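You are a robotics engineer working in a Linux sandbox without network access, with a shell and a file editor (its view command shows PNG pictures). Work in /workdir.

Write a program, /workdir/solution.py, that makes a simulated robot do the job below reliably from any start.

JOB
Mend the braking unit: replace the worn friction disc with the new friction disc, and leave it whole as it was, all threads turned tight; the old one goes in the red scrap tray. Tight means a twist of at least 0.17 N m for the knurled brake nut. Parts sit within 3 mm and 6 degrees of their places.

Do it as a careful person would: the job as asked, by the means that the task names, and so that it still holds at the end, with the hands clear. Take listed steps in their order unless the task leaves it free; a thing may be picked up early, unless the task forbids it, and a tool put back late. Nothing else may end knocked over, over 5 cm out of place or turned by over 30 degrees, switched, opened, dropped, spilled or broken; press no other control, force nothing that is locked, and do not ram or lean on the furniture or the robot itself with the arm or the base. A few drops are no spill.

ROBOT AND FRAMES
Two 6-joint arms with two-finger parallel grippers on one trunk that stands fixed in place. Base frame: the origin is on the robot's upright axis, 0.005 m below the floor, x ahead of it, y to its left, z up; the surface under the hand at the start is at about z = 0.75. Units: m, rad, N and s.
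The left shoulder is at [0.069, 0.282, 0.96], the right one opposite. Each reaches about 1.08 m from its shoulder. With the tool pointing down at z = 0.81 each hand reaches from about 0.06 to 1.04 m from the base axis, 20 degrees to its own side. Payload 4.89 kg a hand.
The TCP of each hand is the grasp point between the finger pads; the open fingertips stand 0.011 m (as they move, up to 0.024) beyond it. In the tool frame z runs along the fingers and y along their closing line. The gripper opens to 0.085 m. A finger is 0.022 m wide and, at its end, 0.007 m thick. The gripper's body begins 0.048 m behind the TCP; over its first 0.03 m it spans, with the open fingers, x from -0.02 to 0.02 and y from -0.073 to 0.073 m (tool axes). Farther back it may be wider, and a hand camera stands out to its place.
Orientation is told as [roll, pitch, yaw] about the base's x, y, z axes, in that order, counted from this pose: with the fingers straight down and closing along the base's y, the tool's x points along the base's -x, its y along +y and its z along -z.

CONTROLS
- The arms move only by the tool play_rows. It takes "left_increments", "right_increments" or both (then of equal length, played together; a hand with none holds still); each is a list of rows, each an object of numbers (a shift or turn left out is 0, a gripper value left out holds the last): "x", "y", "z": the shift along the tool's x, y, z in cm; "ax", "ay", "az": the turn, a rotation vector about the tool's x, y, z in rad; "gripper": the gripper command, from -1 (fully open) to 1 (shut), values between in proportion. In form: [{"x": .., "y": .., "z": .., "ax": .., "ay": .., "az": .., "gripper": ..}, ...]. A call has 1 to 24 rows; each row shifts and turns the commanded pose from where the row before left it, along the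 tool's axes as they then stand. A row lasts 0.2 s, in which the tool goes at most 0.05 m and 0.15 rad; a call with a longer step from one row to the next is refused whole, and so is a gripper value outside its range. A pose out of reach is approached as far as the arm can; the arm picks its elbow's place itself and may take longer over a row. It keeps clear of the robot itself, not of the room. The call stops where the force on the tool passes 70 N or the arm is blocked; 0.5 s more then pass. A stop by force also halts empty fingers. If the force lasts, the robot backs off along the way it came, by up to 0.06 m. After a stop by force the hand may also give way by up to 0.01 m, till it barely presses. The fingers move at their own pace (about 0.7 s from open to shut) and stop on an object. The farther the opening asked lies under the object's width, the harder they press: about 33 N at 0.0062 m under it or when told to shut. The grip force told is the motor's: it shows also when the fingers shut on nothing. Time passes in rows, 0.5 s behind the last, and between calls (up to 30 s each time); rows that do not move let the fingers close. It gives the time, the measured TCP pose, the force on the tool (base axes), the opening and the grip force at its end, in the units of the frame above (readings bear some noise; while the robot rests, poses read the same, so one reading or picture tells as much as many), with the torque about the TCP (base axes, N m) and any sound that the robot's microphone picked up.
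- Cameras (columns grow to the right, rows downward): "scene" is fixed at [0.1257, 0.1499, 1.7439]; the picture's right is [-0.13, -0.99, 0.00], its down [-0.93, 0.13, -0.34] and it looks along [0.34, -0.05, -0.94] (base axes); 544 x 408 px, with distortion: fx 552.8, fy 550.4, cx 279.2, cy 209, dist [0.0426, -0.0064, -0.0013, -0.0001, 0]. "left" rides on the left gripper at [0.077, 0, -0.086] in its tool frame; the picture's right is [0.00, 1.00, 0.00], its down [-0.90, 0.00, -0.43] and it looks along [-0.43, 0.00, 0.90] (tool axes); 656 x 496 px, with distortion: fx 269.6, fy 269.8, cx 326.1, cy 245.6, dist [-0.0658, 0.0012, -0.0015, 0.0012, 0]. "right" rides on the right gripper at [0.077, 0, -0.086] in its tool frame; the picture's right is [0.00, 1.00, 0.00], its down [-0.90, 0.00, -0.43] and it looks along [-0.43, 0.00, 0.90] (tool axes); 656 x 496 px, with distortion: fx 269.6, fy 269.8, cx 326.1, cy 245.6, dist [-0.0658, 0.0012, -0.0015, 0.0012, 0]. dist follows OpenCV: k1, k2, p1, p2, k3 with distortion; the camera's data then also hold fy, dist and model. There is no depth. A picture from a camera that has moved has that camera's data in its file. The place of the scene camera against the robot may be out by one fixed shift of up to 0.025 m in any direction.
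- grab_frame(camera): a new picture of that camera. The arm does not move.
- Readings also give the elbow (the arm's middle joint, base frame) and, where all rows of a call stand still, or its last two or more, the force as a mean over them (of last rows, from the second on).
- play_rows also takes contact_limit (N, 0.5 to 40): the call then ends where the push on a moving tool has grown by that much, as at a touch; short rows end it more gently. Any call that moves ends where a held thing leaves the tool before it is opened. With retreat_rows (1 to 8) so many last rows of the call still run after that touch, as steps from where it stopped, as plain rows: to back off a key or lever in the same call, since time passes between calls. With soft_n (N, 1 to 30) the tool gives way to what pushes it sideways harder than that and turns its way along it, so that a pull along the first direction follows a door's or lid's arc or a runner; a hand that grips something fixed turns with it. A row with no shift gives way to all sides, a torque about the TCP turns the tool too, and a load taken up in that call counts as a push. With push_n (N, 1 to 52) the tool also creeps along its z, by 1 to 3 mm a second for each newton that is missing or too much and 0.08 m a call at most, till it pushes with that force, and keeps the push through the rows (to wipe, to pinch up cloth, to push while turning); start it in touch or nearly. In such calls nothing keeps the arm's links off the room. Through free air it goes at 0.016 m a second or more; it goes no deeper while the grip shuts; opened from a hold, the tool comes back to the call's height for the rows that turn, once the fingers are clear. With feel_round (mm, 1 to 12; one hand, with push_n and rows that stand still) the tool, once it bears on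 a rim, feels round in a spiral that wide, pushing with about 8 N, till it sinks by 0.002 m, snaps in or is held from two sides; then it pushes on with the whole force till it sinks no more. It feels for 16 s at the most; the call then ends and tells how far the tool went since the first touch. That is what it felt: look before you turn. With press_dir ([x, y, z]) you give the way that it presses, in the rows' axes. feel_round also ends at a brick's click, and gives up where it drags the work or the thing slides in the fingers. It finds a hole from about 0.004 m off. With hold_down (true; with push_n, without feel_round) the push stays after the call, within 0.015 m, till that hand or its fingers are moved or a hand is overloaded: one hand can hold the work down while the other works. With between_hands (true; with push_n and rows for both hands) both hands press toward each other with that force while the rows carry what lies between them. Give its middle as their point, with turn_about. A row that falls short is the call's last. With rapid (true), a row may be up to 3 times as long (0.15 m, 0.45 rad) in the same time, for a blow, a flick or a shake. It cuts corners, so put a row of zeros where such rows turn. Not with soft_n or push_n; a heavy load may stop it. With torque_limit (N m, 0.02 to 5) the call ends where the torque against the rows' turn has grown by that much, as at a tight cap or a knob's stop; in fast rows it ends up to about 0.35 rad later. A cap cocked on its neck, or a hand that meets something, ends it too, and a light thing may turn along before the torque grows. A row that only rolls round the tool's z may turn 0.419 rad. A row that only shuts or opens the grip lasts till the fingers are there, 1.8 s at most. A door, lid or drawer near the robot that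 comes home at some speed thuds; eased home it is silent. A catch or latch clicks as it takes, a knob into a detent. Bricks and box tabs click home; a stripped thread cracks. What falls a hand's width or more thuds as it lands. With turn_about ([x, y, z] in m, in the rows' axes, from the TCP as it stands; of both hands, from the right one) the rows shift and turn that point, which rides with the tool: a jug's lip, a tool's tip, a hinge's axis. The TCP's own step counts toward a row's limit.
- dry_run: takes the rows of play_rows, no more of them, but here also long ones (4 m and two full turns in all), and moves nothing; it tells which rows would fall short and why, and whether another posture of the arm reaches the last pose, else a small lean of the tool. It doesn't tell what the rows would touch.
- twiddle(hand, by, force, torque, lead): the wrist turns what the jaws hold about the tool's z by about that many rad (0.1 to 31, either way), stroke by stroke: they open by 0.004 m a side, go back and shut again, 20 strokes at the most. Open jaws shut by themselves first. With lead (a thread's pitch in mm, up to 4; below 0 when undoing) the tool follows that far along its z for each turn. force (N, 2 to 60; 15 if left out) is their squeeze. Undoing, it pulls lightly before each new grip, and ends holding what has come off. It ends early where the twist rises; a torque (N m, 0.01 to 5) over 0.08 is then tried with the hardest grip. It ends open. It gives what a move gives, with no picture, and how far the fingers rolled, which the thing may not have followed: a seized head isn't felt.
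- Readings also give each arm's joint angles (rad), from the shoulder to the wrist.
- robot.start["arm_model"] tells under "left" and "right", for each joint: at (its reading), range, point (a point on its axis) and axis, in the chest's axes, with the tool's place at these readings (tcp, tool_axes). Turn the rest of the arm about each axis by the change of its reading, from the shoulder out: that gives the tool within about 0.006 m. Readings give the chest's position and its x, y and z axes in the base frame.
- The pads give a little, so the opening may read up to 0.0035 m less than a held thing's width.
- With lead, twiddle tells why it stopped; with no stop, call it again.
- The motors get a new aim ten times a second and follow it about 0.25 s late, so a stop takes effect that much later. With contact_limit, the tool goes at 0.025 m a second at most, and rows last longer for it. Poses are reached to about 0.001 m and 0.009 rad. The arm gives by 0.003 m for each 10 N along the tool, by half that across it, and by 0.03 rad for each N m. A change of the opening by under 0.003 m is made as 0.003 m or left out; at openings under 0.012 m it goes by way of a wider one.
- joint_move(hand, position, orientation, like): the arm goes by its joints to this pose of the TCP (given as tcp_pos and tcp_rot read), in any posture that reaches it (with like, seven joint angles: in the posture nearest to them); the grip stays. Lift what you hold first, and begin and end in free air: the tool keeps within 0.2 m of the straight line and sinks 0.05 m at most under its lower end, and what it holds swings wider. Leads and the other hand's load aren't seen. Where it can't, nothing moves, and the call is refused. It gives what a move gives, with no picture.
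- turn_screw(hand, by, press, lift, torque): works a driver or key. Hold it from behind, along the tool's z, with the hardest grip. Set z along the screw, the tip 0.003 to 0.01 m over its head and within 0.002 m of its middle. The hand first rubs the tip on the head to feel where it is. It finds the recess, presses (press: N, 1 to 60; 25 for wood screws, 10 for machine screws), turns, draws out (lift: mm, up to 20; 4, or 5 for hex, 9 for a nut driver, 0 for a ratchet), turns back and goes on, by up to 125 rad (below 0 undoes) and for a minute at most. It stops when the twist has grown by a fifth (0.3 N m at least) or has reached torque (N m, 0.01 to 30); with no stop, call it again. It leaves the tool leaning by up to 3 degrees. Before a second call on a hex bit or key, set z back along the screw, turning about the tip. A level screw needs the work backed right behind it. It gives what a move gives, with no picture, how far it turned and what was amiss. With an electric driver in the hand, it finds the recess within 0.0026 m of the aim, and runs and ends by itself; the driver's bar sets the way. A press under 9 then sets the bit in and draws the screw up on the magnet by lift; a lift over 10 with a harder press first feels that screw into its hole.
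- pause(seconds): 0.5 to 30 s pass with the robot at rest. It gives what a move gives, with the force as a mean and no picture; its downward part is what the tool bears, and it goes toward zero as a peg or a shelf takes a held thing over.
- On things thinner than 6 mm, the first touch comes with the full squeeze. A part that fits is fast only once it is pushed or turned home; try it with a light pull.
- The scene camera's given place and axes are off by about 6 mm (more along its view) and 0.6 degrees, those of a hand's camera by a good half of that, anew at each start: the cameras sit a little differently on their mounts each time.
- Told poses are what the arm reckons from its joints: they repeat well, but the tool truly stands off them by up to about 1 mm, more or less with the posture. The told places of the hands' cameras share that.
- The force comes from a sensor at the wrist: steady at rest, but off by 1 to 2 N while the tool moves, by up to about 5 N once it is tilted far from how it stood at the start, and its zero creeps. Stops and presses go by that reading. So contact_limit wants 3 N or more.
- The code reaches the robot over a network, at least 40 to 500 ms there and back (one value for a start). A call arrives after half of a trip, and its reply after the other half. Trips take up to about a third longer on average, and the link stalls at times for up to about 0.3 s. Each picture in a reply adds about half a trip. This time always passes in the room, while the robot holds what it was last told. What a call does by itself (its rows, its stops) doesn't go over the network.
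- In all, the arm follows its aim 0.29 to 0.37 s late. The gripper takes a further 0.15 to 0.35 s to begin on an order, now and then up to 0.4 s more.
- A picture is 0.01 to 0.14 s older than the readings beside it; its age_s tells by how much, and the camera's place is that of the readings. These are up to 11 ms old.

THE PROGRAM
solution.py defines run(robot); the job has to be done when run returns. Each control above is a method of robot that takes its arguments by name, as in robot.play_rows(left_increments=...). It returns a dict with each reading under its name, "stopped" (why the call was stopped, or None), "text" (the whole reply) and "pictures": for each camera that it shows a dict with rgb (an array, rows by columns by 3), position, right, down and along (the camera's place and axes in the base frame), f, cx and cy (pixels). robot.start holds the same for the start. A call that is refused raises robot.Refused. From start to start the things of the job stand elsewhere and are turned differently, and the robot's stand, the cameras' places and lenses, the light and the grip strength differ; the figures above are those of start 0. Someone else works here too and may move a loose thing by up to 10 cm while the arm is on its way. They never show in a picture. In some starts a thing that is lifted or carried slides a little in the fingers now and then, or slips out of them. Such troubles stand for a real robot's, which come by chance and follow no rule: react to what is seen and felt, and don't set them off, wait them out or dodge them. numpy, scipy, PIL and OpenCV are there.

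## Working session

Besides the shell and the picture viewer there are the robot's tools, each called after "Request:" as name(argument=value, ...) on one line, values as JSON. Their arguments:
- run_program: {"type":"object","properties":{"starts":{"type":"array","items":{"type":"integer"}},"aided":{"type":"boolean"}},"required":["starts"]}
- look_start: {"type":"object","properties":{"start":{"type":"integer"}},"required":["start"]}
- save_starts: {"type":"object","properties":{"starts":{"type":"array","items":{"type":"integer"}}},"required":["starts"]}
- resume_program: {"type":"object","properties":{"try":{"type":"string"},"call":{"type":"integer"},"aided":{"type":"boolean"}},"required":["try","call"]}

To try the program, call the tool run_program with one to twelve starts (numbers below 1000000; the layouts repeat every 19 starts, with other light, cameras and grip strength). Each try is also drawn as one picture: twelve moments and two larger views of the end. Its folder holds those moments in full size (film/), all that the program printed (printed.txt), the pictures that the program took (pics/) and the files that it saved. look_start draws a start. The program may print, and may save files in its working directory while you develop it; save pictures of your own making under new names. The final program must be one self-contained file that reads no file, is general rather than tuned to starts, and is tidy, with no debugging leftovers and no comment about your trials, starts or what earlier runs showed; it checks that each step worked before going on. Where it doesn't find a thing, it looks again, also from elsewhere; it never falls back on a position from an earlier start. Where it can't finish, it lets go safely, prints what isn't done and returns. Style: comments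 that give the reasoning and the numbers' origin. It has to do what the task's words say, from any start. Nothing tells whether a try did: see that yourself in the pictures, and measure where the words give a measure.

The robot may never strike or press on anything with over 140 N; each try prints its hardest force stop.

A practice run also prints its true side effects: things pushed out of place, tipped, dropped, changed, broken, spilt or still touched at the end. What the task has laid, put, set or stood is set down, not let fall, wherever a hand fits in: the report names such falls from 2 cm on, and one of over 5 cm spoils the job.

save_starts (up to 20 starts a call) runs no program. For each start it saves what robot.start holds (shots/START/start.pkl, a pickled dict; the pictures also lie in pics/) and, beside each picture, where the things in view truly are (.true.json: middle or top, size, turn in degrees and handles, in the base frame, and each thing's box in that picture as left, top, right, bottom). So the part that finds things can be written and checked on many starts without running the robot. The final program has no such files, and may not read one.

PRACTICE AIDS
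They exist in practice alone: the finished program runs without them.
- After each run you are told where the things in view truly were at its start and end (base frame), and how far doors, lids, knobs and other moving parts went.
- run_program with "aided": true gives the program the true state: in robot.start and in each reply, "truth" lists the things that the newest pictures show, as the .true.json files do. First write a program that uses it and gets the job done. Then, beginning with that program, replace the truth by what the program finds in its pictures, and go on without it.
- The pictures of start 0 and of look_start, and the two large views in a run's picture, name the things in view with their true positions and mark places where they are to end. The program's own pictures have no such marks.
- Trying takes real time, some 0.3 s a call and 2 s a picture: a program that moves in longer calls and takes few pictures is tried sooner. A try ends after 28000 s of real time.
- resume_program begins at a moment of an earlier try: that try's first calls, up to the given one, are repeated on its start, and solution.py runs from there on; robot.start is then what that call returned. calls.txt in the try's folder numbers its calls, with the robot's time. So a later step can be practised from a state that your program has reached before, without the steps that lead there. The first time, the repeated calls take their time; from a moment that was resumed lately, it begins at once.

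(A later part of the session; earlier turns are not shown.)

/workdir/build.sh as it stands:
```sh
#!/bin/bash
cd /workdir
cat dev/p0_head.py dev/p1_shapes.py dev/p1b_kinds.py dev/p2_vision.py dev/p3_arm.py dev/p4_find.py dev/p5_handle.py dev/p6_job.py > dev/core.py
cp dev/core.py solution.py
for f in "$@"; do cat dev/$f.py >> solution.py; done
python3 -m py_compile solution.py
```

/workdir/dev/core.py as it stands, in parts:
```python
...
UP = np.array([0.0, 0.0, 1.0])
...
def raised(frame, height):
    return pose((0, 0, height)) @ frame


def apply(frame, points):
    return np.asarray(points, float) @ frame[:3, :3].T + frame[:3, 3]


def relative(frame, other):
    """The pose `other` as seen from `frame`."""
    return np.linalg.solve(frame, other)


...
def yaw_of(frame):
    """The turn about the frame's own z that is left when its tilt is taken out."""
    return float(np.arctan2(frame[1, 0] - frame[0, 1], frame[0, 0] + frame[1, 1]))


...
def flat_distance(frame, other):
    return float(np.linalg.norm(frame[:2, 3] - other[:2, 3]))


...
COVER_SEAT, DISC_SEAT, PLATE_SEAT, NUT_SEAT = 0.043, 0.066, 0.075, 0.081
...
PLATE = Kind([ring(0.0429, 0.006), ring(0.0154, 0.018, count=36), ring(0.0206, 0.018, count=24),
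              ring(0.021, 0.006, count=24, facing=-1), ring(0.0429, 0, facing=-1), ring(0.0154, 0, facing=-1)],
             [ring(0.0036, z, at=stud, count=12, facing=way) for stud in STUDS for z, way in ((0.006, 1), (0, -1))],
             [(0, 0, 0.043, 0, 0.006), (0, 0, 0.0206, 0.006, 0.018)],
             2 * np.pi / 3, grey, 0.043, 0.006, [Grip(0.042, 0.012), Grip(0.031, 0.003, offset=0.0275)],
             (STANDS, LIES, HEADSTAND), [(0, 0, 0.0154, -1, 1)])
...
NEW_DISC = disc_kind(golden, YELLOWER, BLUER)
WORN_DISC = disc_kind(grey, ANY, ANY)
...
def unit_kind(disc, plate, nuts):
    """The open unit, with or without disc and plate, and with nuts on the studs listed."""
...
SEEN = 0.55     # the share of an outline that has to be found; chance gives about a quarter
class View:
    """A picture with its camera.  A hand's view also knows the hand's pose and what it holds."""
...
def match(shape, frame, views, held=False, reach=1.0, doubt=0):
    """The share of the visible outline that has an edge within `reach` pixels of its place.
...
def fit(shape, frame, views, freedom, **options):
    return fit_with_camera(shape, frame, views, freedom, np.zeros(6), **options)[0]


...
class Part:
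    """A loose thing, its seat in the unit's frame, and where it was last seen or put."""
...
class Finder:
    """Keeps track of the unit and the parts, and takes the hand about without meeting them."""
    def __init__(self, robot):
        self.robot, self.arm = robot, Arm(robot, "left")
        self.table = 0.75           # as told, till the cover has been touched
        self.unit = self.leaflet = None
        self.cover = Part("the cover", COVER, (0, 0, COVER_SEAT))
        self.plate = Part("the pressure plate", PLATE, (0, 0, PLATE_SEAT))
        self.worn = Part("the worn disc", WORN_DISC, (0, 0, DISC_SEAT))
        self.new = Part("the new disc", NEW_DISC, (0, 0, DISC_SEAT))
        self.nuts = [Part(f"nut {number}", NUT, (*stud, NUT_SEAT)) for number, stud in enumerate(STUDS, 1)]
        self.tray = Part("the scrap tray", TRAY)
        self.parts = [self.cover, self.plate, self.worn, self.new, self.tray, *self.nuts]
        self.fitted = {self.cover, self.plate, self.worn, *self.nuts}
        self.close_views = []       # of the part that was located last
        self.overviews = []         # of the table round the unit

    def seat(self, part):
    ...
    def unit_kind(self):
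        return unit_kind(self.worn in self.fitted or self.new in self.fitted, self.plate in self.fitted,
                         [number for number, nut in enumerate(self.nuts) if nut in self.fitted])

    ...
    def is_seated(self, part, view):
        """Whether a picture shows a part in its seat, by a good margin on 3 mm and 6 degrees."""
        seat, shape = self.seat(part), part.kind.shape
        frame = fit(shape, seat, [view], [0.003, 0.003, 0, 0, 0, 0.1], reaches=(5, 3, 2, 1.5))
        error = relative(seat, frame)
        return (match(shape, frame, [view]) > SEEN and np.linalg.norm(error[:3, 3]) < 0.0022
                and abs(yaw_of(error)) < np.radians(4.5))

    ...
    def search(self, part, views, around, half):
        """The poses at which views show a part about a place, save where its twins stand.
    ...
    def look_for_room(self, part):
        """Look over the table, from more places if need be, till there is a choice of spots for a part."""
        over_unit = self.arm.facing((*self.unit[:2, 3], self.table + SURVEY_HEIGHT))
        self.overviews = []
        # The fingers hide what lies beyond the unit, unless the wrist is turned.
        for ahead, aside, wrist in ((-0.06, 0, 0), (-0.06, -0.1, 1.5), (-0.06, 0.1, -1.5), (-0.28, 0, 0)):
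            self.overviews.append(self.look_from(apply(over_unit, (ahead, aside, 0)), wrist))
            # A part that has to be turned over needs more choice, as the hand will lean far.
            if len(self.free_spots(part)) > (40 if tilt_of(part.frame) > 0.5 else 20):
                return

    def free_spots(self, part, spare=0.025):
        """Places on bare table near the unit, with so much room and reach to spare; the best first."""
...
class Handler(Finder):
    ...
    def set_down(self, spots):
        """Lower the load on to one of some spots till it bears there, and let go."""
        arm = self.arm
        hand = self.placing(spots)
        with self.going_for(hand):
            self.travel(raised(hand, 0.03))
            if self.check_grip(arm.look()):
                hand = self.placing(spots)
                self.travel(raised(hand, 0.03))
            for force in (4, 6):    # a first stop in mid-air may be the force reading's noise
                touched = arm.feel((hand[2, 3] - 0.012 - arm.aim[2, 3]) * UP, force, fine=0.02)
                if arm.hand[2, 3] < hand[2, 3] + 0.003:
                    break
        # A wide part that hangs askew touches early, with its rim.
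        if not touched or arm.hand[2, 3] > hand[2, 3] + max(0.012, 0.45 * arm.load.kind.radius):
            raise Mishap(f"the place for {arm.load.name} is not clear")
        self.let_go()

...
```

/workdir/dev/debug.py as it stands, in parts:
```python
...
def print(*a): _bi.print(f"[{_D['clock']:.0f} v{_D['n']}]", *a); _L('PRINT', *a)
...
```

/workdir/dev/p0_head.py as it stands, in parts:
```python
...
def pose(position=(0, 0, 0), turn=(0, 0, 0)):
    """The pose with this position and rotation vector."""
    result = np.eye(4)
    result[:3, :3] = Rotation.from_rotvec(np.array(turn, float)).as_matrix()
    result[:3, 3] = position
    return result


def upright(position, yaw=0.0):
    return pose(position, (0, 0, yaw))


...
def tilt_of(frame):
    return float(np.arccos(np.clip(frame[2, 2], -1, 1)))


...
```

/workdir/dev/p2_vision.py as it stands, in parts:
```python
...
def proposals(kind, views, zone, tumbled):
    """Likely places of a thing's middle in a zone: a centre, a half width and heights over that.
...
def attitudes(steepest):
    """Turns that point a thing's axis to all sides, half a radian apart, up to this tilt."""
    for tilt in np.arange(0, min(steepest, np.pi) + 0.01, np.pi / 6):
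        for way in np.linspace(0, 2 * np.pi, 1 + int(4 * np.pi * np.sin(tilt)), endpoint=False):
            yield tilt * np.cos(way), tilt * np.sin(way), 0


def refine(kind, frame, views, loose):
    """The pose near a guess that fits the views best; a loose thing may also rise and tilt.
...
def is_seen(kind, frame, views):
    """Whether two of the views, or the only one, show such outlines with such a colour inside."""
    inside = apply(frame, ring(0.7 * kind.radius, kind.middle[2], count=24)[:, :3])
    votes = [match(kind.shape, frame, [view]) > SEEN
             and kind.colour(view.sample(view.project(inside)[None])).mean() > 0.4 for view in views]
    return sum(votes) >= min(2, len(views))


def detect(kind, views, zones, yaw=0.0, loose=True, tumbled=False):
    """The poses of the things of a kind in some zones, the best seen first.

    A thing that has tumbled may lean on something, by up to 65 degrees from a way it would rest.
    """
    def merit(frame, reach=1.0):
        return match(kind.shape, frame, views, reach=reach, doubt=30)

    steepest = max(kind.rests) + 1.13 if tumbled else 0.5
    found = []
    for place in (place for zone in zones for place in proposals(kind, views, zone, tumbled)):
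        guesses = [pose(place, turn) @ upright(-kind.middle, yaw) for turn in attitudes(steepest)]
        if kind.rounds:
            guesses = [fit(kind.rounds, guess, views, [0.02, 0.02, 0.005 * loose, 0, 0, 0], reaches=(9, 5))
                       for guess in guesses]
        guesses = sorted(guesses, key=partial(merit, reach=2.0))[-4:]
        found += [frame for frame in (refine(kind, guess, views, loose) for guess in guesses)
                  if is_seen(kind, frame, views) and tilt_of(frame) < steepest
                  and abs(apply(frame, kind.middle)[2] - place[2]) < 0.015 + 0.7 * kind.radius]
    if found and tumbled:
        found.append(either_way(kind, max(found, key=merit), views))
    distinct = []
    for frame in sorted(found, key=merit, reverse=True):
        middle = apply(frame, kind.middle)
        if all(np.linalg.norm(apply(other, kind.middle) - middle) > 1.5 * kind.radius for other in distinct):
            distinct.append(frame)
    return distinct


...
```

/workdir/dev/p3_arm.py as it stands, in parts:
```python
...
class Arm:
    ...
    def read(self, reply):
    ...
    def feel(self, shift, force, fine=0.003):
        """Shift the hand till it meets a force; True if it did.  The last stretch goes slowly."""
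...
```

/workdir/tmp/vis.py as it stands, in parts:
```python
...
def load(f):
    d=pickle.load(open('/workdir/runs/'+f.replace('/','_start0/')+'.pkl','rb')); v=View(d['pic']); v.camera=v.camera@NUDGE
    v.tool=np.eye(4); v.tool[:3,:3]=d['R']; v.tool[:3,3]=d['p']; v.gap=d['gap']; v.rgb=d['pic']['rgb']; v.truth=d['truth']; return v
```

View /workdir/runs/037_start3005/film.png

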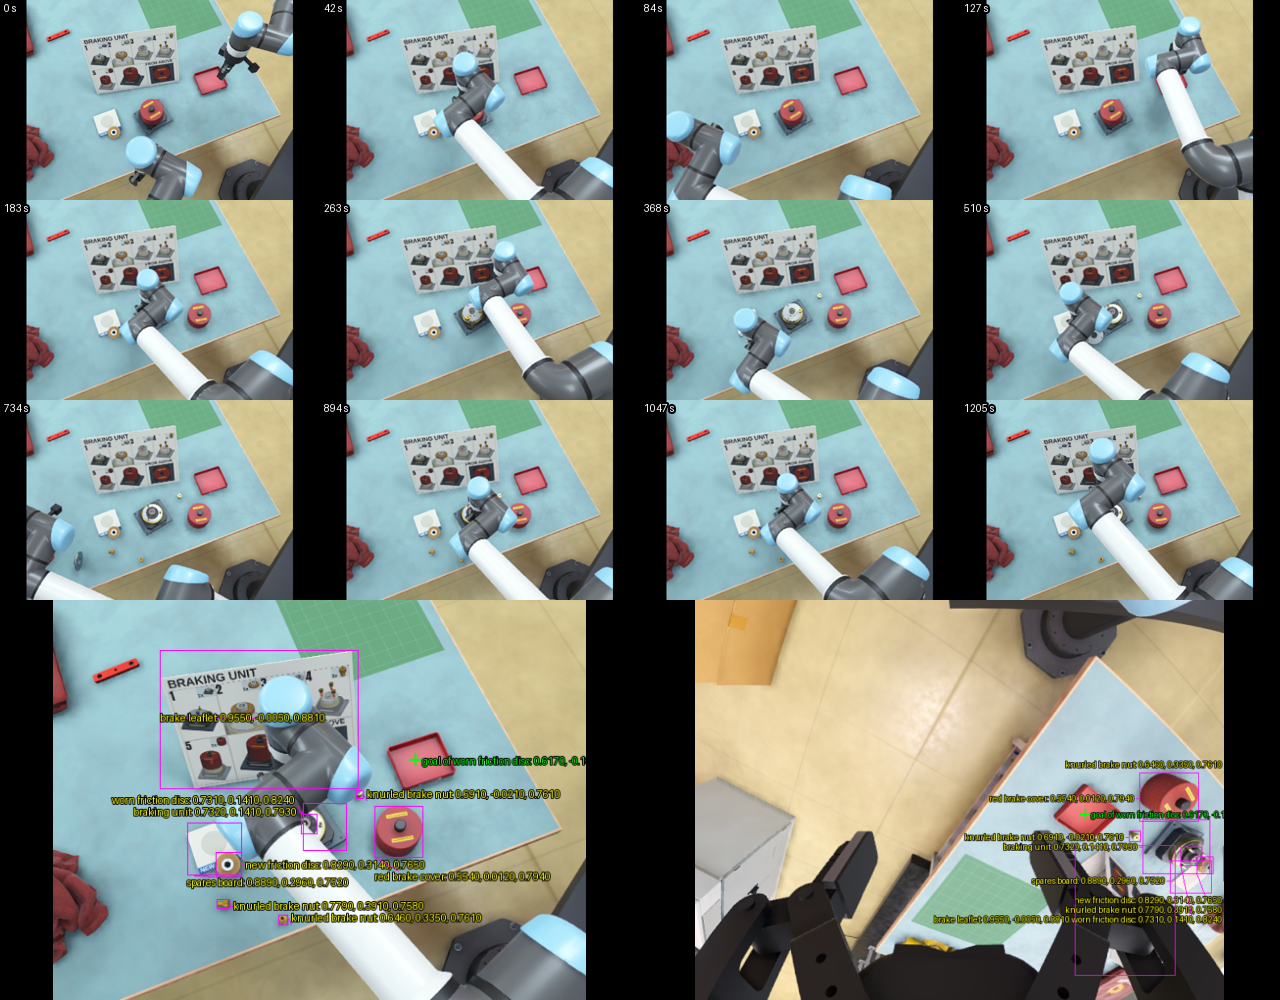

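```bash
cd /workdir && awk -F'[][]' '$2>=850 && $2<=925' runs/037_start3005/log.txt | cut -c1-330; python3 - <<'E'
import pickle,cv2,numpy as np
t=[]
for n in (21,22,23,24,25,26,29,30):
    d=pickle.load(open(f'runs/037_start3005/v{n:03d}.pkl','rb'))
    print(n,[(x['name'],np.round(x['centre'],3).tolist(),x.get('tilt')) for x in d['truth'] if 'centre' in x and ('plate' in x['name'] or 'gauge' in x['name'])])
    im=cv2.imdecode(d['pic']['rgb'],1)[:,:,::-1]; im=cv2.resize(im,(400,302),interpolation=cv2.INTER_AREA); cv2.putText(im,str(n),(2,18),0,.7,(0,255,255),2); t.append(im)
cv2.imwrite('tmp/m.png',np.vstack([np.hstack(t[i:i+4]) for i in range(0,8,4)]))
E
```

```text
[851]    . play_rows {'left_increments': 12} [0.886, 0.5275, 0.8957] [-0.002, 0.201, 0.558] F [0.8, -0.1, 0.1] Tz -0.03 gap 0.056 0.1 q6 0.248 
[853]    . play_rows {'left_increments': 4} [0.8863, 0.5276, 0.8707] [-0.002, 0.2, 0.56] F [-0.3, 0.3, 0.4] Tz 0.01 gap 0.056 0.1 q6 0.25 
[853]   view v021 ['take_off', 'pick']
[858]    . play_rows {'left_increments': 11, 'contact_limit': 8} [0.8764, 0.5202, 0.8098] [-0.002, 0.2, 0.56] F [0.5, -0.2, 1.4] Tz -0.01 gap 0.056 0.1 q6 0.253 
[860]    . play_rows {'left_increments': 1} [0.8763, 0.5203, 0.8099] [-0.002, 0.2, 0.56] F [0.7, 0.1, 1.5] Tz 0.0 gap 0.0412 39.8 q6 0.253 
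[862]    . play_rows {'left_increments': 5, 'contact_limit': 20} [0.8763, 0.5203, 0.8323] [-0.002, 0.199, 0.56] F [0.5, 0.5, -2.5] Tz -0.03 gap 0.0412 39.2 q6 0.253 
[862]    . held ERR [-0.1  0.5  0. ] yaw 22.1 truetilt 90
[862] placing the pressure plate 49 hand [0.9287 0.4263 0.8017] y9.3 t45.0 part [0.9308 0.4267 0.7719] y1.4 t33.7
[864]    . play_rows {'left_increments': 5} [0.8771, 0.5205, 0.9315] [-0.002, 0.199, 0.56] F [0.7, 0.3, -2.9] Tz -0.01 gap 0.0412 39.2 q6 0.253 
[864]    . held ERR [-0.3  0.7  0.2] yaw 22.1 truetilt 90
[867]    . play_rows {'left_increments': 11} [0.9284, 0.4259, 0.9311] [0.0, -0.784, 0.166] F [-0.5, 0.1, -1.5] Tz 0.03 gap 0.0412 39.6 q6 0.003 
[867]    . held ERR [ 0.4  1.1 -0.2] yaw -11.3 truetilt 34
[870]    . play_rows {'left_increments': 7} [0.9292, 0.4255, 0.8321] [-0.002, -0.782, 0.166] F [0.2, -0.5, -1.3] Tz 0.11 gap 0.0412 39.7 q6 0.003 
[870]    . held ERR [ 0.1  0.6 -0.2] yaw -11.4 truetilt 34
[870]   view v022 ['park', 'set_down']
[870] grip the pressure plate slid True [-0.0183 -0.0002 -0.0241] y-8.0 t78.5 q [0.87] ERR [ 1.7  0.8 -0.5] yaw -11.4 truetilt 34
[870] placing the pressure plate 49 hand [0.9267 0.4263 0.8018] y9.3 t45.0 part [0.9308 0.4267 0.7718] y1.3 t33.5
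[872]    . play_rows {'left_increments': 3} [0.9266, 0.426, 0.8315] [0.0, -0.782, 0.166] F [0.1, -0.4, -1.6] Tz 0.09 gap 0.0412 39.4 q6 0.003 
[872]    . held ERR [ 2.5  0.3 -0.1] yaw -11.4 truetilt 34
[877]    . play_rows {'left_increments': 17, 'contact_limit': 4} [0.9262, 0.4261, 0.7901] [-0.002, -0.784, 0.165] F [-0.5, -0.5, 0.0] Tz 0.12 gap 0.0407 38.2 q6 0.003 
[877]    . held ERR [0.2 0.3 0.6] yaw -20.6 truetilt 14
[877] PRINT take the pressure plate off: the place for the pressure plate is not clear
[884]    . play_rows {'left_increments': 20, 'contact_limit': 15} [0.9259, 0.427, 0.924] [-0.002, -0.782, 0.166] F [0.4, -0.8, -1.9] Tz 0.13 gap 0.0407 37.8 q6 0.002 
[884]    . held ERR [0.8 0.2 0.4] yaw -20.5 truetilt 14
[885]    . play_rows {'left_increments': 2} [0.9257, 0.4264, 0.9366] [-0.002, -0.782, 0.166] F [0.7, 0.2, -2.2] Tz 0.03 gap 0.0407 37.1 q6 0.003 
[885]    . held ERR [0.6 0.6 0. ] yaw -20.5 truetilt 14
[889]    . play_rows {'left_increments': 14} [0.6712, 0.1551, 0.9367] [0.004, -0.005, -0.211] F [1.0, 0.0, -2.2] Tz -0.01 gap 0.0405 37.7 q6 -0.003 
[889]    . held ERR [ 4.  -1.1  4.3] yaw -5.9 truetilt 57
[891]    . play_rows {'left_increments': 8} [0.6711, 0.1555, 1.0678] [-0.002, -0.002, -0.211] F [1.0, 0.1, -2.7] Tz 0.0 gap 0.0405 37.7 q6 -0.007 
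[891]    . held ERR [ 3.8 -0.8  3.4] yaw -6.2 truetilt 57
[891]   view v023 ['park', 'look_for_room']
[894]    . play_rows {'left_increments': 6} [0.671, 0.1552, 0.9365] [-0.002, -0.003, -0.211] F [0.6, 0.3, -2.2] Tz 0.01 gap 0.0405 37.3 q6 -0.007 
[894]    . held ERR [ 3.7 -1.1  4.1] yaw -6.2 truetilt 57
[898]    . play_rows {'left_increments': 13} [0.6521, 0.0559, 0.9358] [0.003, -0.002, 1.143] F [0.9, 0.2, -2.1] Tz -0.01 gap 0.0405 37.2 q6 1.501 
[898]    . held ERR [2.3 3.2 3.4] yaw -6.4 truetilt 57
[900]    . play_rows {'left_increments': 8} [0.6521, 0.056, 1.0676] [0.003, -0.002, 1.142] F [0.3, -0.2, -2.7] Tz -0.01 gap 0.0405 38.0 q6 1.499 
[900]    . held ERR [2.3 3.3 4.2] yaw -6.5 truetilt 57
[900]   view v024 ['park', 'look_for_room']
[903]    . play_rows {'left_increments': 6} [0.6529, 0.0561, 0.9357] [0.003, -0.002, 1.142] F [0.0, 0.0, -1.7] Tz 0.01 gap 0.0405 37.7 q6 1.499 
[903]    . held ERR [2.1 3.4 3.3] yaw -6.5 truetilt 57
[909]    . play_rows {'left_increments': 24} [0.6945, 0.2514, 0.9359] [0.009, -0.002, -1.555] F [0.6, 0.0, -2.4] Tz 0.0 gap 0.0405 38.5 q6 -1.503 
[909]    . held ERR [ 0.3 -3.1  3.5] yaw -5.7 truetilt 57
[911]    . play_rows {'left_increments': 8} [0.6947, 0.2512, 1.0676] [0.0, -0.002, -1.555] F [0.4, 0.1, -2.6] Tz 0.01 gap 0.0405 37.5 q6 -1.501 
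[911]    . held ERR [ 0.3 -3.3  4.2] yaw -6.1 truetilt 57
[911]   view v025 ['park', 'look_for_room']
[914]    . play_rows {'left_increments': 6} [0.6954, 0.2514, 0.9369] [0.0, -0.002, -1.555] F [0.0, 0.3, -2.4] Tz 0.01 gap 0.0405 37.7 q6 -1.501 
[914]    . held ERR [ 0.  -3.1  3.5] yaw -6.1 truetilt 57
[916]    . play_rows {'left_increments': 13} [0.5812, 0.2266, 0.9357] [0.003, -0.003, -0.904] F [0.8, 0.3, 0.4] Tz 0.0 gap 0.0 12.7 q6 -0.792 ['heard: thud, thud', 'stopped in row 7 (left hand): the held thing left the tool; the commanded pose is now the measured one']
[916]    . held ERR [-37.8 -10.1 847.3] yaw 41.3 truetilt 119
[916] PRINT take the pressure plate off: the pressure plate has slipped out of the fingers
[918]    . play_rows {'left_increments': 1} [0.5811, 0.2266, 0.9358] [0.004, -0.003, -0.906] F [0.8, 0.3, 0.3] Tz -0.01 gap 0.012 0.2 q6 -0.794 
[922]    . play_rows {'left_increments': 10, 'contact_limit': 15} [0.5805, 0.2269, 0.9939] [0.004, -0.003, -0.906] F [0.1, 0.1, 0.0] Tz -0.01 gap 0.012 0.0 q6 -0.794 
[924]    . play_rows {'left_increments': 3} [0.581, 0.2265, 1.0684] [0.004, -0.003, -0.906] F [0.5, -0.1, 0.4] Tz -0.03 gap 0.012 0.0 q6 -0.794 
21 [('pressure plate', [0.863, 0.513, 0.791], 90)]
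22 [('pressure plate', [0.936, 0.426, 0.81], 34)]
23 [('pressure plate', [0.658, 0.158, 1.041], 57)]
24 [('pressure plate', [0.646, 0.044, 1.041], 57)]
25 [('pressure plate', [0.694, 0.264, 1.041], 57)]
26 [('pressure plate', [0.781, -0.019, 0.095], 0)]
29 [('pressure plate', [0.781, -0.019, 0.095], 0)]
30 [('pressure plate', [0.781, -0.019, 0.095], 0)]
```

View /workdir/tmp/m.png

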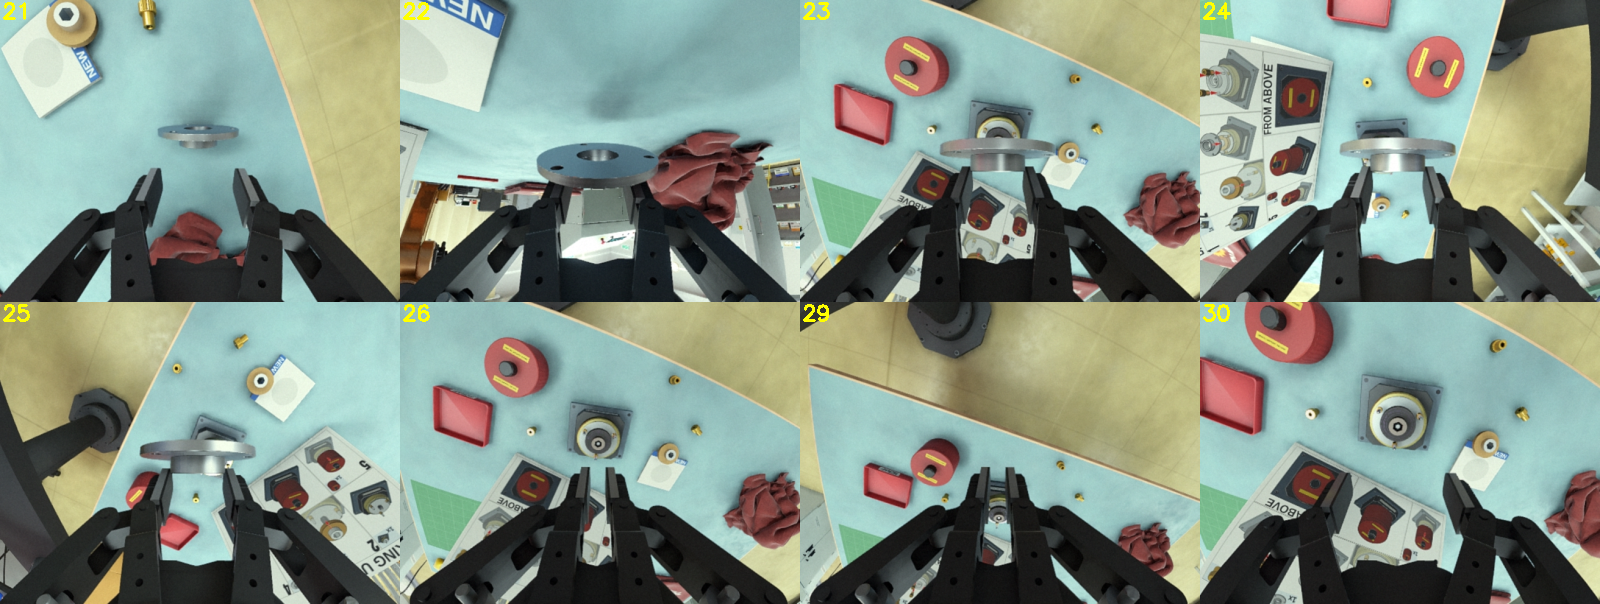

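```bash
cd /workdir && ls runs/*/v*.pkl | wc -l && cat > tmp/t60.py <<'E'
import sys,glob,pickle,cv2,numpy as np
sys.path.insert(0,'/workdir/dev')
from core import *
from multiprocessing import Pool
def load(f):
    d=pickle.load(open(f,'rb')); p=dict(d['pic']); p['rgb']=cv2.imdecode(p['rgb'],1)
    v=View(p); v.camera=d['camera']; v.hand=d['hand']; v.gap=d['gap']; return d,v
K={'pressure plate':(PLATE,PLATE_SEAT),'worn friction disc':(WORN_DISC,DISC_SEAT),'new friction disc':(NEW_DISC,DISC_SEAT)}
def one(f):
    try: d,v=load(f)
    except Exception: return []
    u=d.get('unit')
    if u is None or d['load'] or not d['truth'] or flat_distance(v.hand,u)>0.02 or v.hand[2,3]>u[2,3]+0.22 or abs(v.gap-0.07)>0.01: return []
    near={t['name']:t for t in d['truth'] if 'centre' in t and np.hypot(*(np.array(t['centre'][:2])-u[:2,3]))<0.08}
    if 'red brake cover' in near or 'knurled brake nut' in near: return []
    out=[]
    for name,(k,h) in K.items():
        if name!='pressure plate' and 'pressure plate' in near: continue
        seat=raised(u,h); t=near.get(name)
        st='absent' if t is None else 'seated' if np.linalg.norm(apply(seat,k.height/2*UP)-t['centre'])<0.003 else 'near'
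        if st=='absent' and name!='pressure plate' and any('disc' in n for n in near): continue
        fr=fit(k.shape,seat,[v],[0.003,0.003,0,0,0,0.1],reaches=(5,3,2,1.5)); e=relative(seat,fr)
        q=[match(unit_kind(True,p,[]).shape,u,[v]) for p in (True,False)]
        out.append((name,st,match(k.shape,fr,[v]),np.linalg.norm(e[:3,3])<0.0022 and abs(yaw_of(e))<np.radians(4.5),q[0]-q[1],f))
    return out
if __name__=='__main__':
    cv2.setNumThreads(1)
    fs=sorted(glob.glob('/workdir/runs/0[123][0-9]_*/v*.pkl')); fs=[f for f in fs if int(f.split('/')[3][:3])>=16]
    with Pool(2) as p: R=sum(p.map(one,fs,50),[])
    pickle.dump(R,open('/workdir/tmp/t60.pkl','wb'))
    for n in K:
        for st in ('seated','near','absent'):
            r=[x for x in R if x[:2]==(n,st)]
            if r: print(n,st,len(r),'pass',sum(x[2]>SEEN and x[3] for x in r),'match',np.round(np.percentile([x[2] for x in r],[0,2,10,50,90,98,100]),2),'with-without',np.round(np.percentile([x[4] for x in r],[0,2,50,98,100]),2))
E
time timeout 550 python3 tmp/t60.py
```

```text
20824
pressure plate seated 196 pass 196 match [0.61 0.67 0.7  0.78 0.83 0.85 0.86] with-without [0.09 0.13 0.25 0.35 0.37]
pressure plate near 111 pass 0 match [0.08 0.15 0.18 0.26 0.43 0.46 0.47] with-without [-0.25 -0.23 -0.1   0.01  0.02]
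pressure plate absent 549 pass 0 match [0.16 0.19 0.23 0.31 0.43 0.49 0.52] with-without [-0.31 -0.29 -0.23 -0.11 -0.08]
worn friction disc seated 160 pass 160 match [0.85 0.87 0.89 0.93 0.96 0.96 0.96] with-without [-0.31 -0.3  -0.24 -0.14 -0.08]
worn friction disc near 38 pass 0 match [0.09 0.09 0.11 0.23 0.32 0.35 0.36] with-without [-0.27 -0.25 -0.18 -0.1  -0.08]
worn friction disc absent 199 pass 0 match [0.07 0.11 0.14 0.21 0.29 0.34 0.39] with-without [-0.3  -0.29 -0.23 -0.11 -0.08]
new friction disc seated 148 pass 147 match [0.77 0.79 0.81 0.85 0.89 0.91 0.95] with-without [-0.31 -0.29 -0.23 -0.13 -0.08]
new friction disc near 4 pass 0 match [0.16 0.16 0.16 0.17 0.18 0.19 0.19] with-without [-0.25 -0.25 -0.22 -0.17 -0.17]
new friction disc absent 199 pass 0 match [0.09 0.1  0.12 0.16 0.22 0.25 0.26] with-without [-0.3  -0.29 -0.23 -0.11 -0.08]
real	1m22.262s
user	2m3.682s
sys	0m35.964s
```

```bash
cd /workdir && python3 - <<'E'
def sub(f,a,b):
    s=open(f).read(); assert s.count(a)==1,(f,a); open(f,'w').write(s.replace(a,b))
sub('dev/p4_find.py','''        seat, shape = self.seat(part), part.kind.shape
        frame = fit(''','''        if part is self.plate:      # the bare armature's rim may pass for it, but not the unit as a whole
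            bare, covered = (match(unit_kind(True, plate, []).shape, self.unit, [view]) for plate in (False, True))
            if bare > covered:
                return False
        seat, shape = self.seat(part), part.kind.shape
        frame = fit(''')
sub('dev/p4_find.py','''        self.overviews = []
        # The fingers hide''','''        # A part that has to be turned over needs more choice, as the hand will lean far.
        self.overviews, wanted = [], 40 if tilt_of(part.frame) > 0.5 else 20
        # The fingers hide''')
sub('dev/p4_find.py','''            # A part that has to be turned over needs more choice, as the hand will lean far.
            if len(self.free_spots(part)) > (40 if tilt_of(part.frame) > 0.5 else 20):
                return
''','''            if self.arm.load and len(self.overviews) == 3:      # the fourth place may lie past the table's edge
                wanted = 0
            if len(self.free_spots(part)) > wanted:
                return
''')
sub('dev/p5_handle.py','''            for force in (4, 6):    # a first stop in mid-air may be the force reading's noise
                touched = arm.feel((hand[2, 3] - 0.012 - arm.aim[2, 3]) * UP, force, fine=0.02)
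''','''            # Held aslant, the plate may swing flat in the jaws before it bears.
            beyond = 0.012 + (arm.load is self.plate) * PLATE.radius * np.sin(tilt_of(hand @ arm.grip))
            for force in (4, 6):    # a first stop in mid-air may be the force reading's noise
                touched = arm.feel((hand[2, 3] - beyond - arm.aim[2, 3]) * UP, force, fine=beyond + 0.008)
''')
E
cat > mk.sh <<'E'
#!/bin/bash
cd /workdir; cat dev/p0_head.py dev/p1_shapes.py dev/p1b_kinds.py dev/p2_vision.py dev/p3_arm.py dev/p4_find.py dev/p5_handle.py dev/p6_job.py > dev/core.py
E
chmod +x mk.sh; ./mk.sh; cat > tmp/t61.py <<'E'
from t60 import *
import core
np.set_printoptions(precision=4,suppress=True,linewidth=200)
true=pose((0.8559,0.5082,0.791),np.pi/2*np.array([-0.5325,0.8464,0])); mid=apply(true,PLATE.middle)
def err(f): return f"{1000*np.linalg.norm(apply(f,PLATE.middle)-mid):.0f}mm/{np.degrees(np.arccos(np.clip(f[:3,2]@true[:3,2],-1,1))):.0f}"
for ns in ((9,10,11),(12,13),(14,15),(16,17),(18,19,20)):
    vs=[load(f'/workdir/runs/037_start3005/v{n:03d}.pkl')[1] for n in ns]; half=0.2 if len(ns)==3 else 0.45
    c=(*np.mean([v.hand[:2,3] for v in vs],0),0.748)
    ps=list(proposals(PLATE,vs,(c,half,(0.037,)),True)); print(ns,[int(1000*np.linalg.norm(p-mid)) for p in ps])
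    merit=lambda f,reach=1.0: match(PLATE.shape,f,vs,reach=reach,doubt=30)
    for p in ps:
        if np.linalg.norm(p-mid)>0.03: continue
        for nm,fre,rs in (('old',[.02,.02,.005,0,0,0],(9,5)),('spin',[.02,.02,.005,0,0,.2],(9,5)),('spin3',[.02,.02,.005,0,0,.2],(9,5,3))):
            gs=[fit(PLATE.rounds,pose(p,t)@upright(-PLATE.middle,0),vs,fre,reaches=rs) for t in attitudes(4)]
            gs=sorted(gs,key=lambda g:merit(g,2.0))[-4:]; fs=[refine(PLATE,g,vs,True) for g in gs]
            print('   ',nm,[(err(f),round(merit(f),2),int(is_seen(PLATE,f,vs))) for f in fs])
E
cd tmp && python3 t61.py
```

```text
(9, 10, 11) [165, 123, 134, 5, 118, 197, 181, 73, 166, 209]
    old [('6mm/169', 0.12, 0), ('5mm/38', 0.17, 0), ('3mm/175', 0.25, 0), ('6mm/180', 0.41, 1)]
    spin [('5mm/21', 0.13, 0), ('3mm/175', 0.25, 0), ('4mm/4', 0.32, 0), ('6mm/180', 0.44, 1)]
    spin3 [('5mm/38', 0.18, 0), ('3mm/175', 0.25, 0), ('7mm/4', 0.34, 0), ('6mm/180', 0.41, 1)]
(12, 13) [429, 193, 195, 142, 406, 7, 380, 169, 174, 342]
    old [('15mm/17', 0.25, 0), ('26mm/180', 0.35, 0), ('11mm/147', 0.35, 0), ('27mm/179', 0.38, 1)]
    spin [('16mm/12', 0.28, 0), ('14mm/30', 0.35, 0), ('15mm/56', 0.27, 0), ('16mm/148', 0.35, 0)]
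    spin3 [('15mm/180', 0.28, 0), ('23mm/175', 0.38, 0), ('21mm/90', 0.19, 0), ('14mm/32', 0.33, 0)]
(14, 15) [142, 270, 7, 213, 276, 197, 235, 176, 284, 212]
    old [('21mm/58', 0.26, 0), ('47mm/168', 0.24, 0), ('27mm/59', 0.24, 0), ('15mm/138', 0.24, 0)]
    spin [('16mm/55', 0.25, 0), ('50mm/170', 0.23, 0), ('38mm/145', 0.23, 0), ('1mm/0', 0.68, 1)]
    spin3 [('14mm/138', 0.23, 0), ('42mm/8', 0.28, 0), ('31mm/146', 0.24, 0), ('1mm/0', 0.68, 1)]
(16, 17) [411, 401, 424, 3, 196, 127, 484, 459, 201, 384]
    old [('2mm/0', 0.6, 1), ('6mm/11', 0.33, 0), ('9mm/53', 0.3, 0), ('5mm/180', 0.51, 1)]
    spin [('5mm/180', 0.49, 1), ('5mm/180', 0.51, 1), ('2mm/0', 0.59, 1), ('1mm/0', 0.6, 1)]
    spin3 [('5mm/180', 0.5, 1), ('5mm/180', 0.51, 1), ('2mm/0', 0.6, 1), ('1mm/0', 0.59, 1)]
(18, 19, 20) [129, 224, 4, 205, 155, 120, 194, 149, 23, 80]
    old [('7mm/157', 0.07, 0), ('7mm/124', 0.15, 0), ('5mm/7', 0.21, 0), ('6mm/180', 0.38, 1)]
    spin [('5mm/90', 0.12, 0), ('5mm/58', 0.17, 0), ('1mm/0', 0.49, 1), ('6mm/180', 0.37, 0)]
    spin3 [('6mm/62', 0.17, 0), ('3mm/4', 0.28, 0), ('1mm/2', 0.38, 1), ('6mm/180', 0.42, 1)]
    old [('28mm/173', 0.15, 0), ('28mm/157', 0.2, 0), ('27mm/9', 0.19, 0), ('25mm/151', 0.22, 0)]
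    spin [('27mm/158', 0.14, 0), ('26mm/7', 0.23, 0), ('24mm/27', 0.17, 0), ('25mm/151', 0.25, 0)]
    spin3 [('28mm/10', 0.15, 0), ('27mm/158', 0.15, 0), ('26mm/7', 0.24, 0), ('24mm/153', 0.27, 0)]
```

```bash
cd /workdir && python3 - <<'E'
def sub(f,a,b):
    s=open(f).read(); assert s.count(a)==1,(f,a); open(f,'w').write(s.replace(a,b))
sub('dev/p2_vision.py','''            guesses = [fit(kind.rounds, guess, views, [0.02, 0.02, 0.005 * loose, 0, 0, 0], reaches=(9, 5))
                       for guess in guesses]
''','''            freedom = [0.02, 0.02, 0.005 * loose, 0, 0, 0.2 * tumbled]
            guesses = [fit(kind.rounds, guess, views, freedom, reaches=(9, 5)) for guess in guesses]
''')
E
./mk.sh; cat > tmp/t62.py <<'E'
import sys,glob,pickle,cv2,re,importlib.util,numpy as np
from multiprocessing import Pool
def mod(n,p):
    s=importlib.util.spec_from_file_location(n,p); m=importlib.util.module_from_spec(s); s.loader.exec_module(m); return m
M={'old':mod('old','/workdir/tmp/final35.py'),'new':mod('new','/workdir/dev/core.py')}
N={'the cover':('COVER','red brake cover'),'nut':('NUT','knurled brake nut'),'the pressure plate':('PLATE','pressure plate'),'the worn disc':('WORN_DISC','worn friction disc'),'the new disc':('NEW_DISC','new friction disc')}
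def cases():
    out=[]
    for f in sorted(glob.glob('/workdir/runs/*/log.txt')):
        if int(f.split('/')[3][:3])<19: continue
        vs=[]; seen=set()
        for l in open(f):
            m=re.search(r'view v(\d+)',l)
            if m: vs.append(int(m[1]))
            m=re.search(r'\] inspect (the [a-z ]+|nut \d) True.*truetilt (\d+)',l)
            if m and int(m[2])>8 and (m[1],int(m[2])//10) not in seen:
                seen.add((m[1],int(m[2])//10)); out.append((f[:-8],vs[-3:],m[1],int(m[2])))
    return out
def one(c):
    run,ns,name,tt=c; res={}
    try: ds=[pickle.load(open(f'{run}/v{n:03d}.pkl','rb')) for n in ns]
    except Exception: return None
    for key,m in M.items():
        vs=[]
        for d in ds:
            p=dict(d['pic']); p['rgb']=cv2.imdecode(p['rgb'],1); v=m.View(p); v.camera,v.hand,v.gap=d['camera'],d['hand'],d['gap']; vs.append(v)
        kn,tn=N.get(name,N['nut']); part=m.Part(name,getattr(m,kn)); part.handled=True; part.frame=ds[0]['frames'][name]
        F=m.Finder.__new__(m.Finder); F.table,F.unit,F.parts=ds[0]['table'],ds[0]['unit'],[part]
        found=F.search(part,vs,vs[1].hand,0.2)
        found=[f for f in found if m.flat_distance(f,vs[1].hand)<0.04 and m.match(part.kind.shape,f,vs)>0.7]+found
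        ts=[t for d in ds for t in d['truth'] if t['name']==tn and 'centre' in t]
        if not found: res[key]=None; continue
        c0=m.apply(found[0],part.kind.height/2*m.UP); t=min(ts,key=lambda t:np.linalg.norm(c0-t['centre']))
        res[key]=(round(1000*float(np.linalg.norm(c0-t['centre'])),1),round(abs(np.degrees(m.tilt_of(found[0]))-t['tilt'])))
    ok={k:bool(r and r[0]<4 and r[1]<12) for k,r in res.items()}
    print(run.split('/')[-1],ns,name,tt,res,'OK' if all(ok.values()) else f'DIFF {ok}',flush=True)
if __name__=='__main__':
    cv2.setNumThreads(1); C=cases(); print(len(C),flush=True)
    with Pool(2) as p: p.map(one,C,1)
    print('END')
E
(OMP_NUM_THREADS=1 OPENBLAS_NUM_THREADS=1 nohup nice python3 tmp/t62.py > tmp/t62.out 2>&1 &); ./build.sh debug res3005; sleep 5; cat tmp/t62.out
```

```text
165
```

Request:
resume_program(try="036_start3005", call=237, aided=true)

```text
start 3005: the program ran to its end; ended at 2291 s after 588 calls; force stops 0; side effects: none; picture: runs/038_start3005/film.png
truly, at the start (base frame, m): braking unit middle [0.732, 0.141, 0.793], turned -111.0 degrees; new friction disc middle [0.829, 0.314, 0.765], turned -147.0 degrees; red brake cover middle [0.732, 0.141, 0.837], turned -111.0 degrees; red scrap tray top [0.617, -0.187, 0.752], turned -124.0 degrees; red scrap tray middle [0.617, -0.187, 0.76], turned -124.0 degrees
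truly, at the end (base frame, m): braking unit middle [0.732, 0.141, 0.793], turned -111.0 degrees; red brake cover middle [0.732, 0.141, 0.837], turned -110.0 degrees; worn friction disc middle [0.617, -0.187, 0.762], turned -128.0 degrees; red scrap tray top [0.617, -0.187, 0.752], turned -124.0 degrees; brake leaflet middle [0.955, -0.005, 0.881], turned -133.0 degrees; spares board middle [0.889, 0.296, 0.752], turned -121.0 degrees
[917 v25] put the worn disc in the scrap tray: the worn disc has slipped out of the fingers
[1015 v36] put the worn disc in the scrap tray: the worn disc has slipped out of the fingers
[1390 v70] nut 1 is down and holds 0.22 N m
[1626 v93] fit and tighten nut 2: nut 2 has slipped out of the fingers
[1874 v109] nut 2 is down and holds 0.22 N m
[2211 v131] nut 3 is down and holds 0.23 N m
[2289 v140] the cover is home, pressed with 15 N
[2291 v140] Done: the new disc is in, the nuts are tight, the cover is on, the worn disc is in the tray.
```

```bash
cd /workdir && cp tmp/final35.py solution.py; grep "pressure plate\|held" runs/038_start3005/log.txt | cut -c1-210 | head -24; echo; pgrep -fc t62.py; grep -c OK tmp/t62.out; grep -v OK tmp/t62.out | cut -c1-200
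```

```text
[700] seated the pressure plate False [0.39] ERR [-131.  -371.8   41. ] yaw 7.4 truetilt 90
[715] search the pressure plate [('[0.8558 0.5085 0.7915] y-49.2 t90.0', [0.79, 0.97, 0.77], 'ERR [0.5 0.3 0.5] yaw -51.2 truetilt 90'), ('[0.8495 0.3467 0.7821] y-76.2 t62.0', [0.19, 0.6, 0.66], 'ERR [  -6.6 -
[749] search the pressure plate []
[749] inspect the pressure plate True [0.856  0.5082 0.7913] y4.5 t90.0 [0.64, 0.94, 0.9] ERR [0.6 0.  0.3] yaw 2.5 truetilt 90
[749] grasp the pressure plate [-0.0158 -0.0083  0.0242] y27.7 t78.8 0.042 hand [0.8765 0.5211 0.8091] y32.1 t11.3 room 0.04
[790]    . held ERR [ 0.1  0.7 -0.9] yaw 2.3 truetilt 90
[790] placing the pressure plate 49 hand [0.93   0.4265 0.8027] y9.3 t45.0 part [0.9307 0.4266 0.7719] y-18.4 t33.7
[792]    . held ERR [ 0.1  1.  -0.2] yaw 2.3 truetilt 90
[795]    . held ERR [ 0.3  1.2 -0.5] yaw -30.6 truetilt 34
[798]    . held ERR [ 0.7  0.9 -0.4] yaw -30.5 truetilt 34
[798] grip the pressure plate slid False [-0.0208 -0.0001 -0.0223] y-27.6 t78.8 q [0.87] ERR [ 0.9  0.9 -0.2] yaw -30.5 truetilt 34
[804]    . held ERR [-1.5  0.3  1.3] yaw -42.5 truetilt 2
[826] search the pressure plate [('[0.9385 0.4278 0.7481] y24.3 t0.0', [0.87, 0.91, 0.89], 'ERR [0.5 0.8 0.1] yaw 0.3 truetilt 0')]
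[826] inspect the pressure plate True [0.9385 0.4278 0.7481] y24.3 t0.0 [0.87, 0.91, 0.89] ERR [0.5 0.8 0.1] yaw 0.3 truetilt 0
[826] grasp the pressure plate [0.     0.     0.0304] y-15.0 t0.0 0.042 hand [0.9385 0.4278 0.7785] y9.3 t0.0 room 0.0111
[867]    . held ERR [-0.1  1.  -0.3] yaw 0.6 truetilt 0
[867] placing the pressure plate 49 hand [0.9383 0.4272 0.7779] y9.3 t0.0 part [0.938  0.4272 0.748 ] y24.3 t0.0
[869]    . held ERR [-0.2  0.2 -0.6] yaw 0.1 truetilt 1
[869] grip the pressure plate slid False [ 0.     -0.0002 -0.0299] y14.6 t0.0 q [0.83] ERR [-0.2  0.2 -0.5] yaw -0.3 truetilt 1
[874]    . held ERR [ 0.3  0.2 -0. ] yaw -0.3 truetilt 1
[877] === done take the pressure plate off real 869
[914]    . held ERR [0.4 0.6 0.4] yaw 0.5 truetilt 0
[915]    . held ERR [-0.3  0.5  0.3] yaw 0.5 truetilt 0
[917]    . play_rows {'left_increments': 15} [0.6744, -0.0236, 0.9041] [0.005, 0.005, -0.25] F [0.9, 1.0, 0.2] Tz -0.01 gap 0.0 25.6 q6 0.199 ['heard: thud', 'stopped in row 7 (left hand): the held thing left t

3
118
165
019_start59 [101, 102, 103] the new disc 90 {'old': None, 'new': (2.3, 0)} DIFF {'old': False, 'new': True}
019_start71 [156, 157, 158] the pressure plate 52 {'old': None, 'new': None} DIFF {'old': False, 'new': False}
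019_start75 [53, 54, 55] the pressure plate 30 {'old': None, 'new': None} DIFF {'old': False, 'new': False}
020_start63 [59, 60, 61] the pressure plate 48 {'old': None, 'new': (0.3, 0)} DIFF {'old': False, 'new': True}
020_start69 [125, 126, 127] the pressure plate 60 {'old': None, 'new': (0.7, 1)} DIFF {'old': False, 'new': True}
023_start58 [71, 72, 73] the worn disc 10 {'old': None, 'new': None} DIFF {'old': False, 'new': False}
023_start61 [118, 119, 120] the pressure plate 46 {'old': None, 'new': None} DIFF {'old': False, 'new': False}
023_start73 [57, 58, 59] the worn disc 30 {'old': None, 'new': None} DIFF {'old': False, 'new': False}
023_start74 [76, 77, 78] the worn disc 27 {'old': None, 'new': None} DIFF {'old': False, 'new': False}
023_start74 [55, 56, 57] the pressure plate 38 {'old': None, 'new': None} DIFF {'old': False, 'new': False}
023_start74 [125, 126, 127] the pressure plate 50 {'old': None, 'new': None} DIFF {'old': False, 'new': False}
023_start76 [41, 42, 43] the pressure plate 38 {'old': None, 'new': None} DIFF {'old': False, 'new': False}
```

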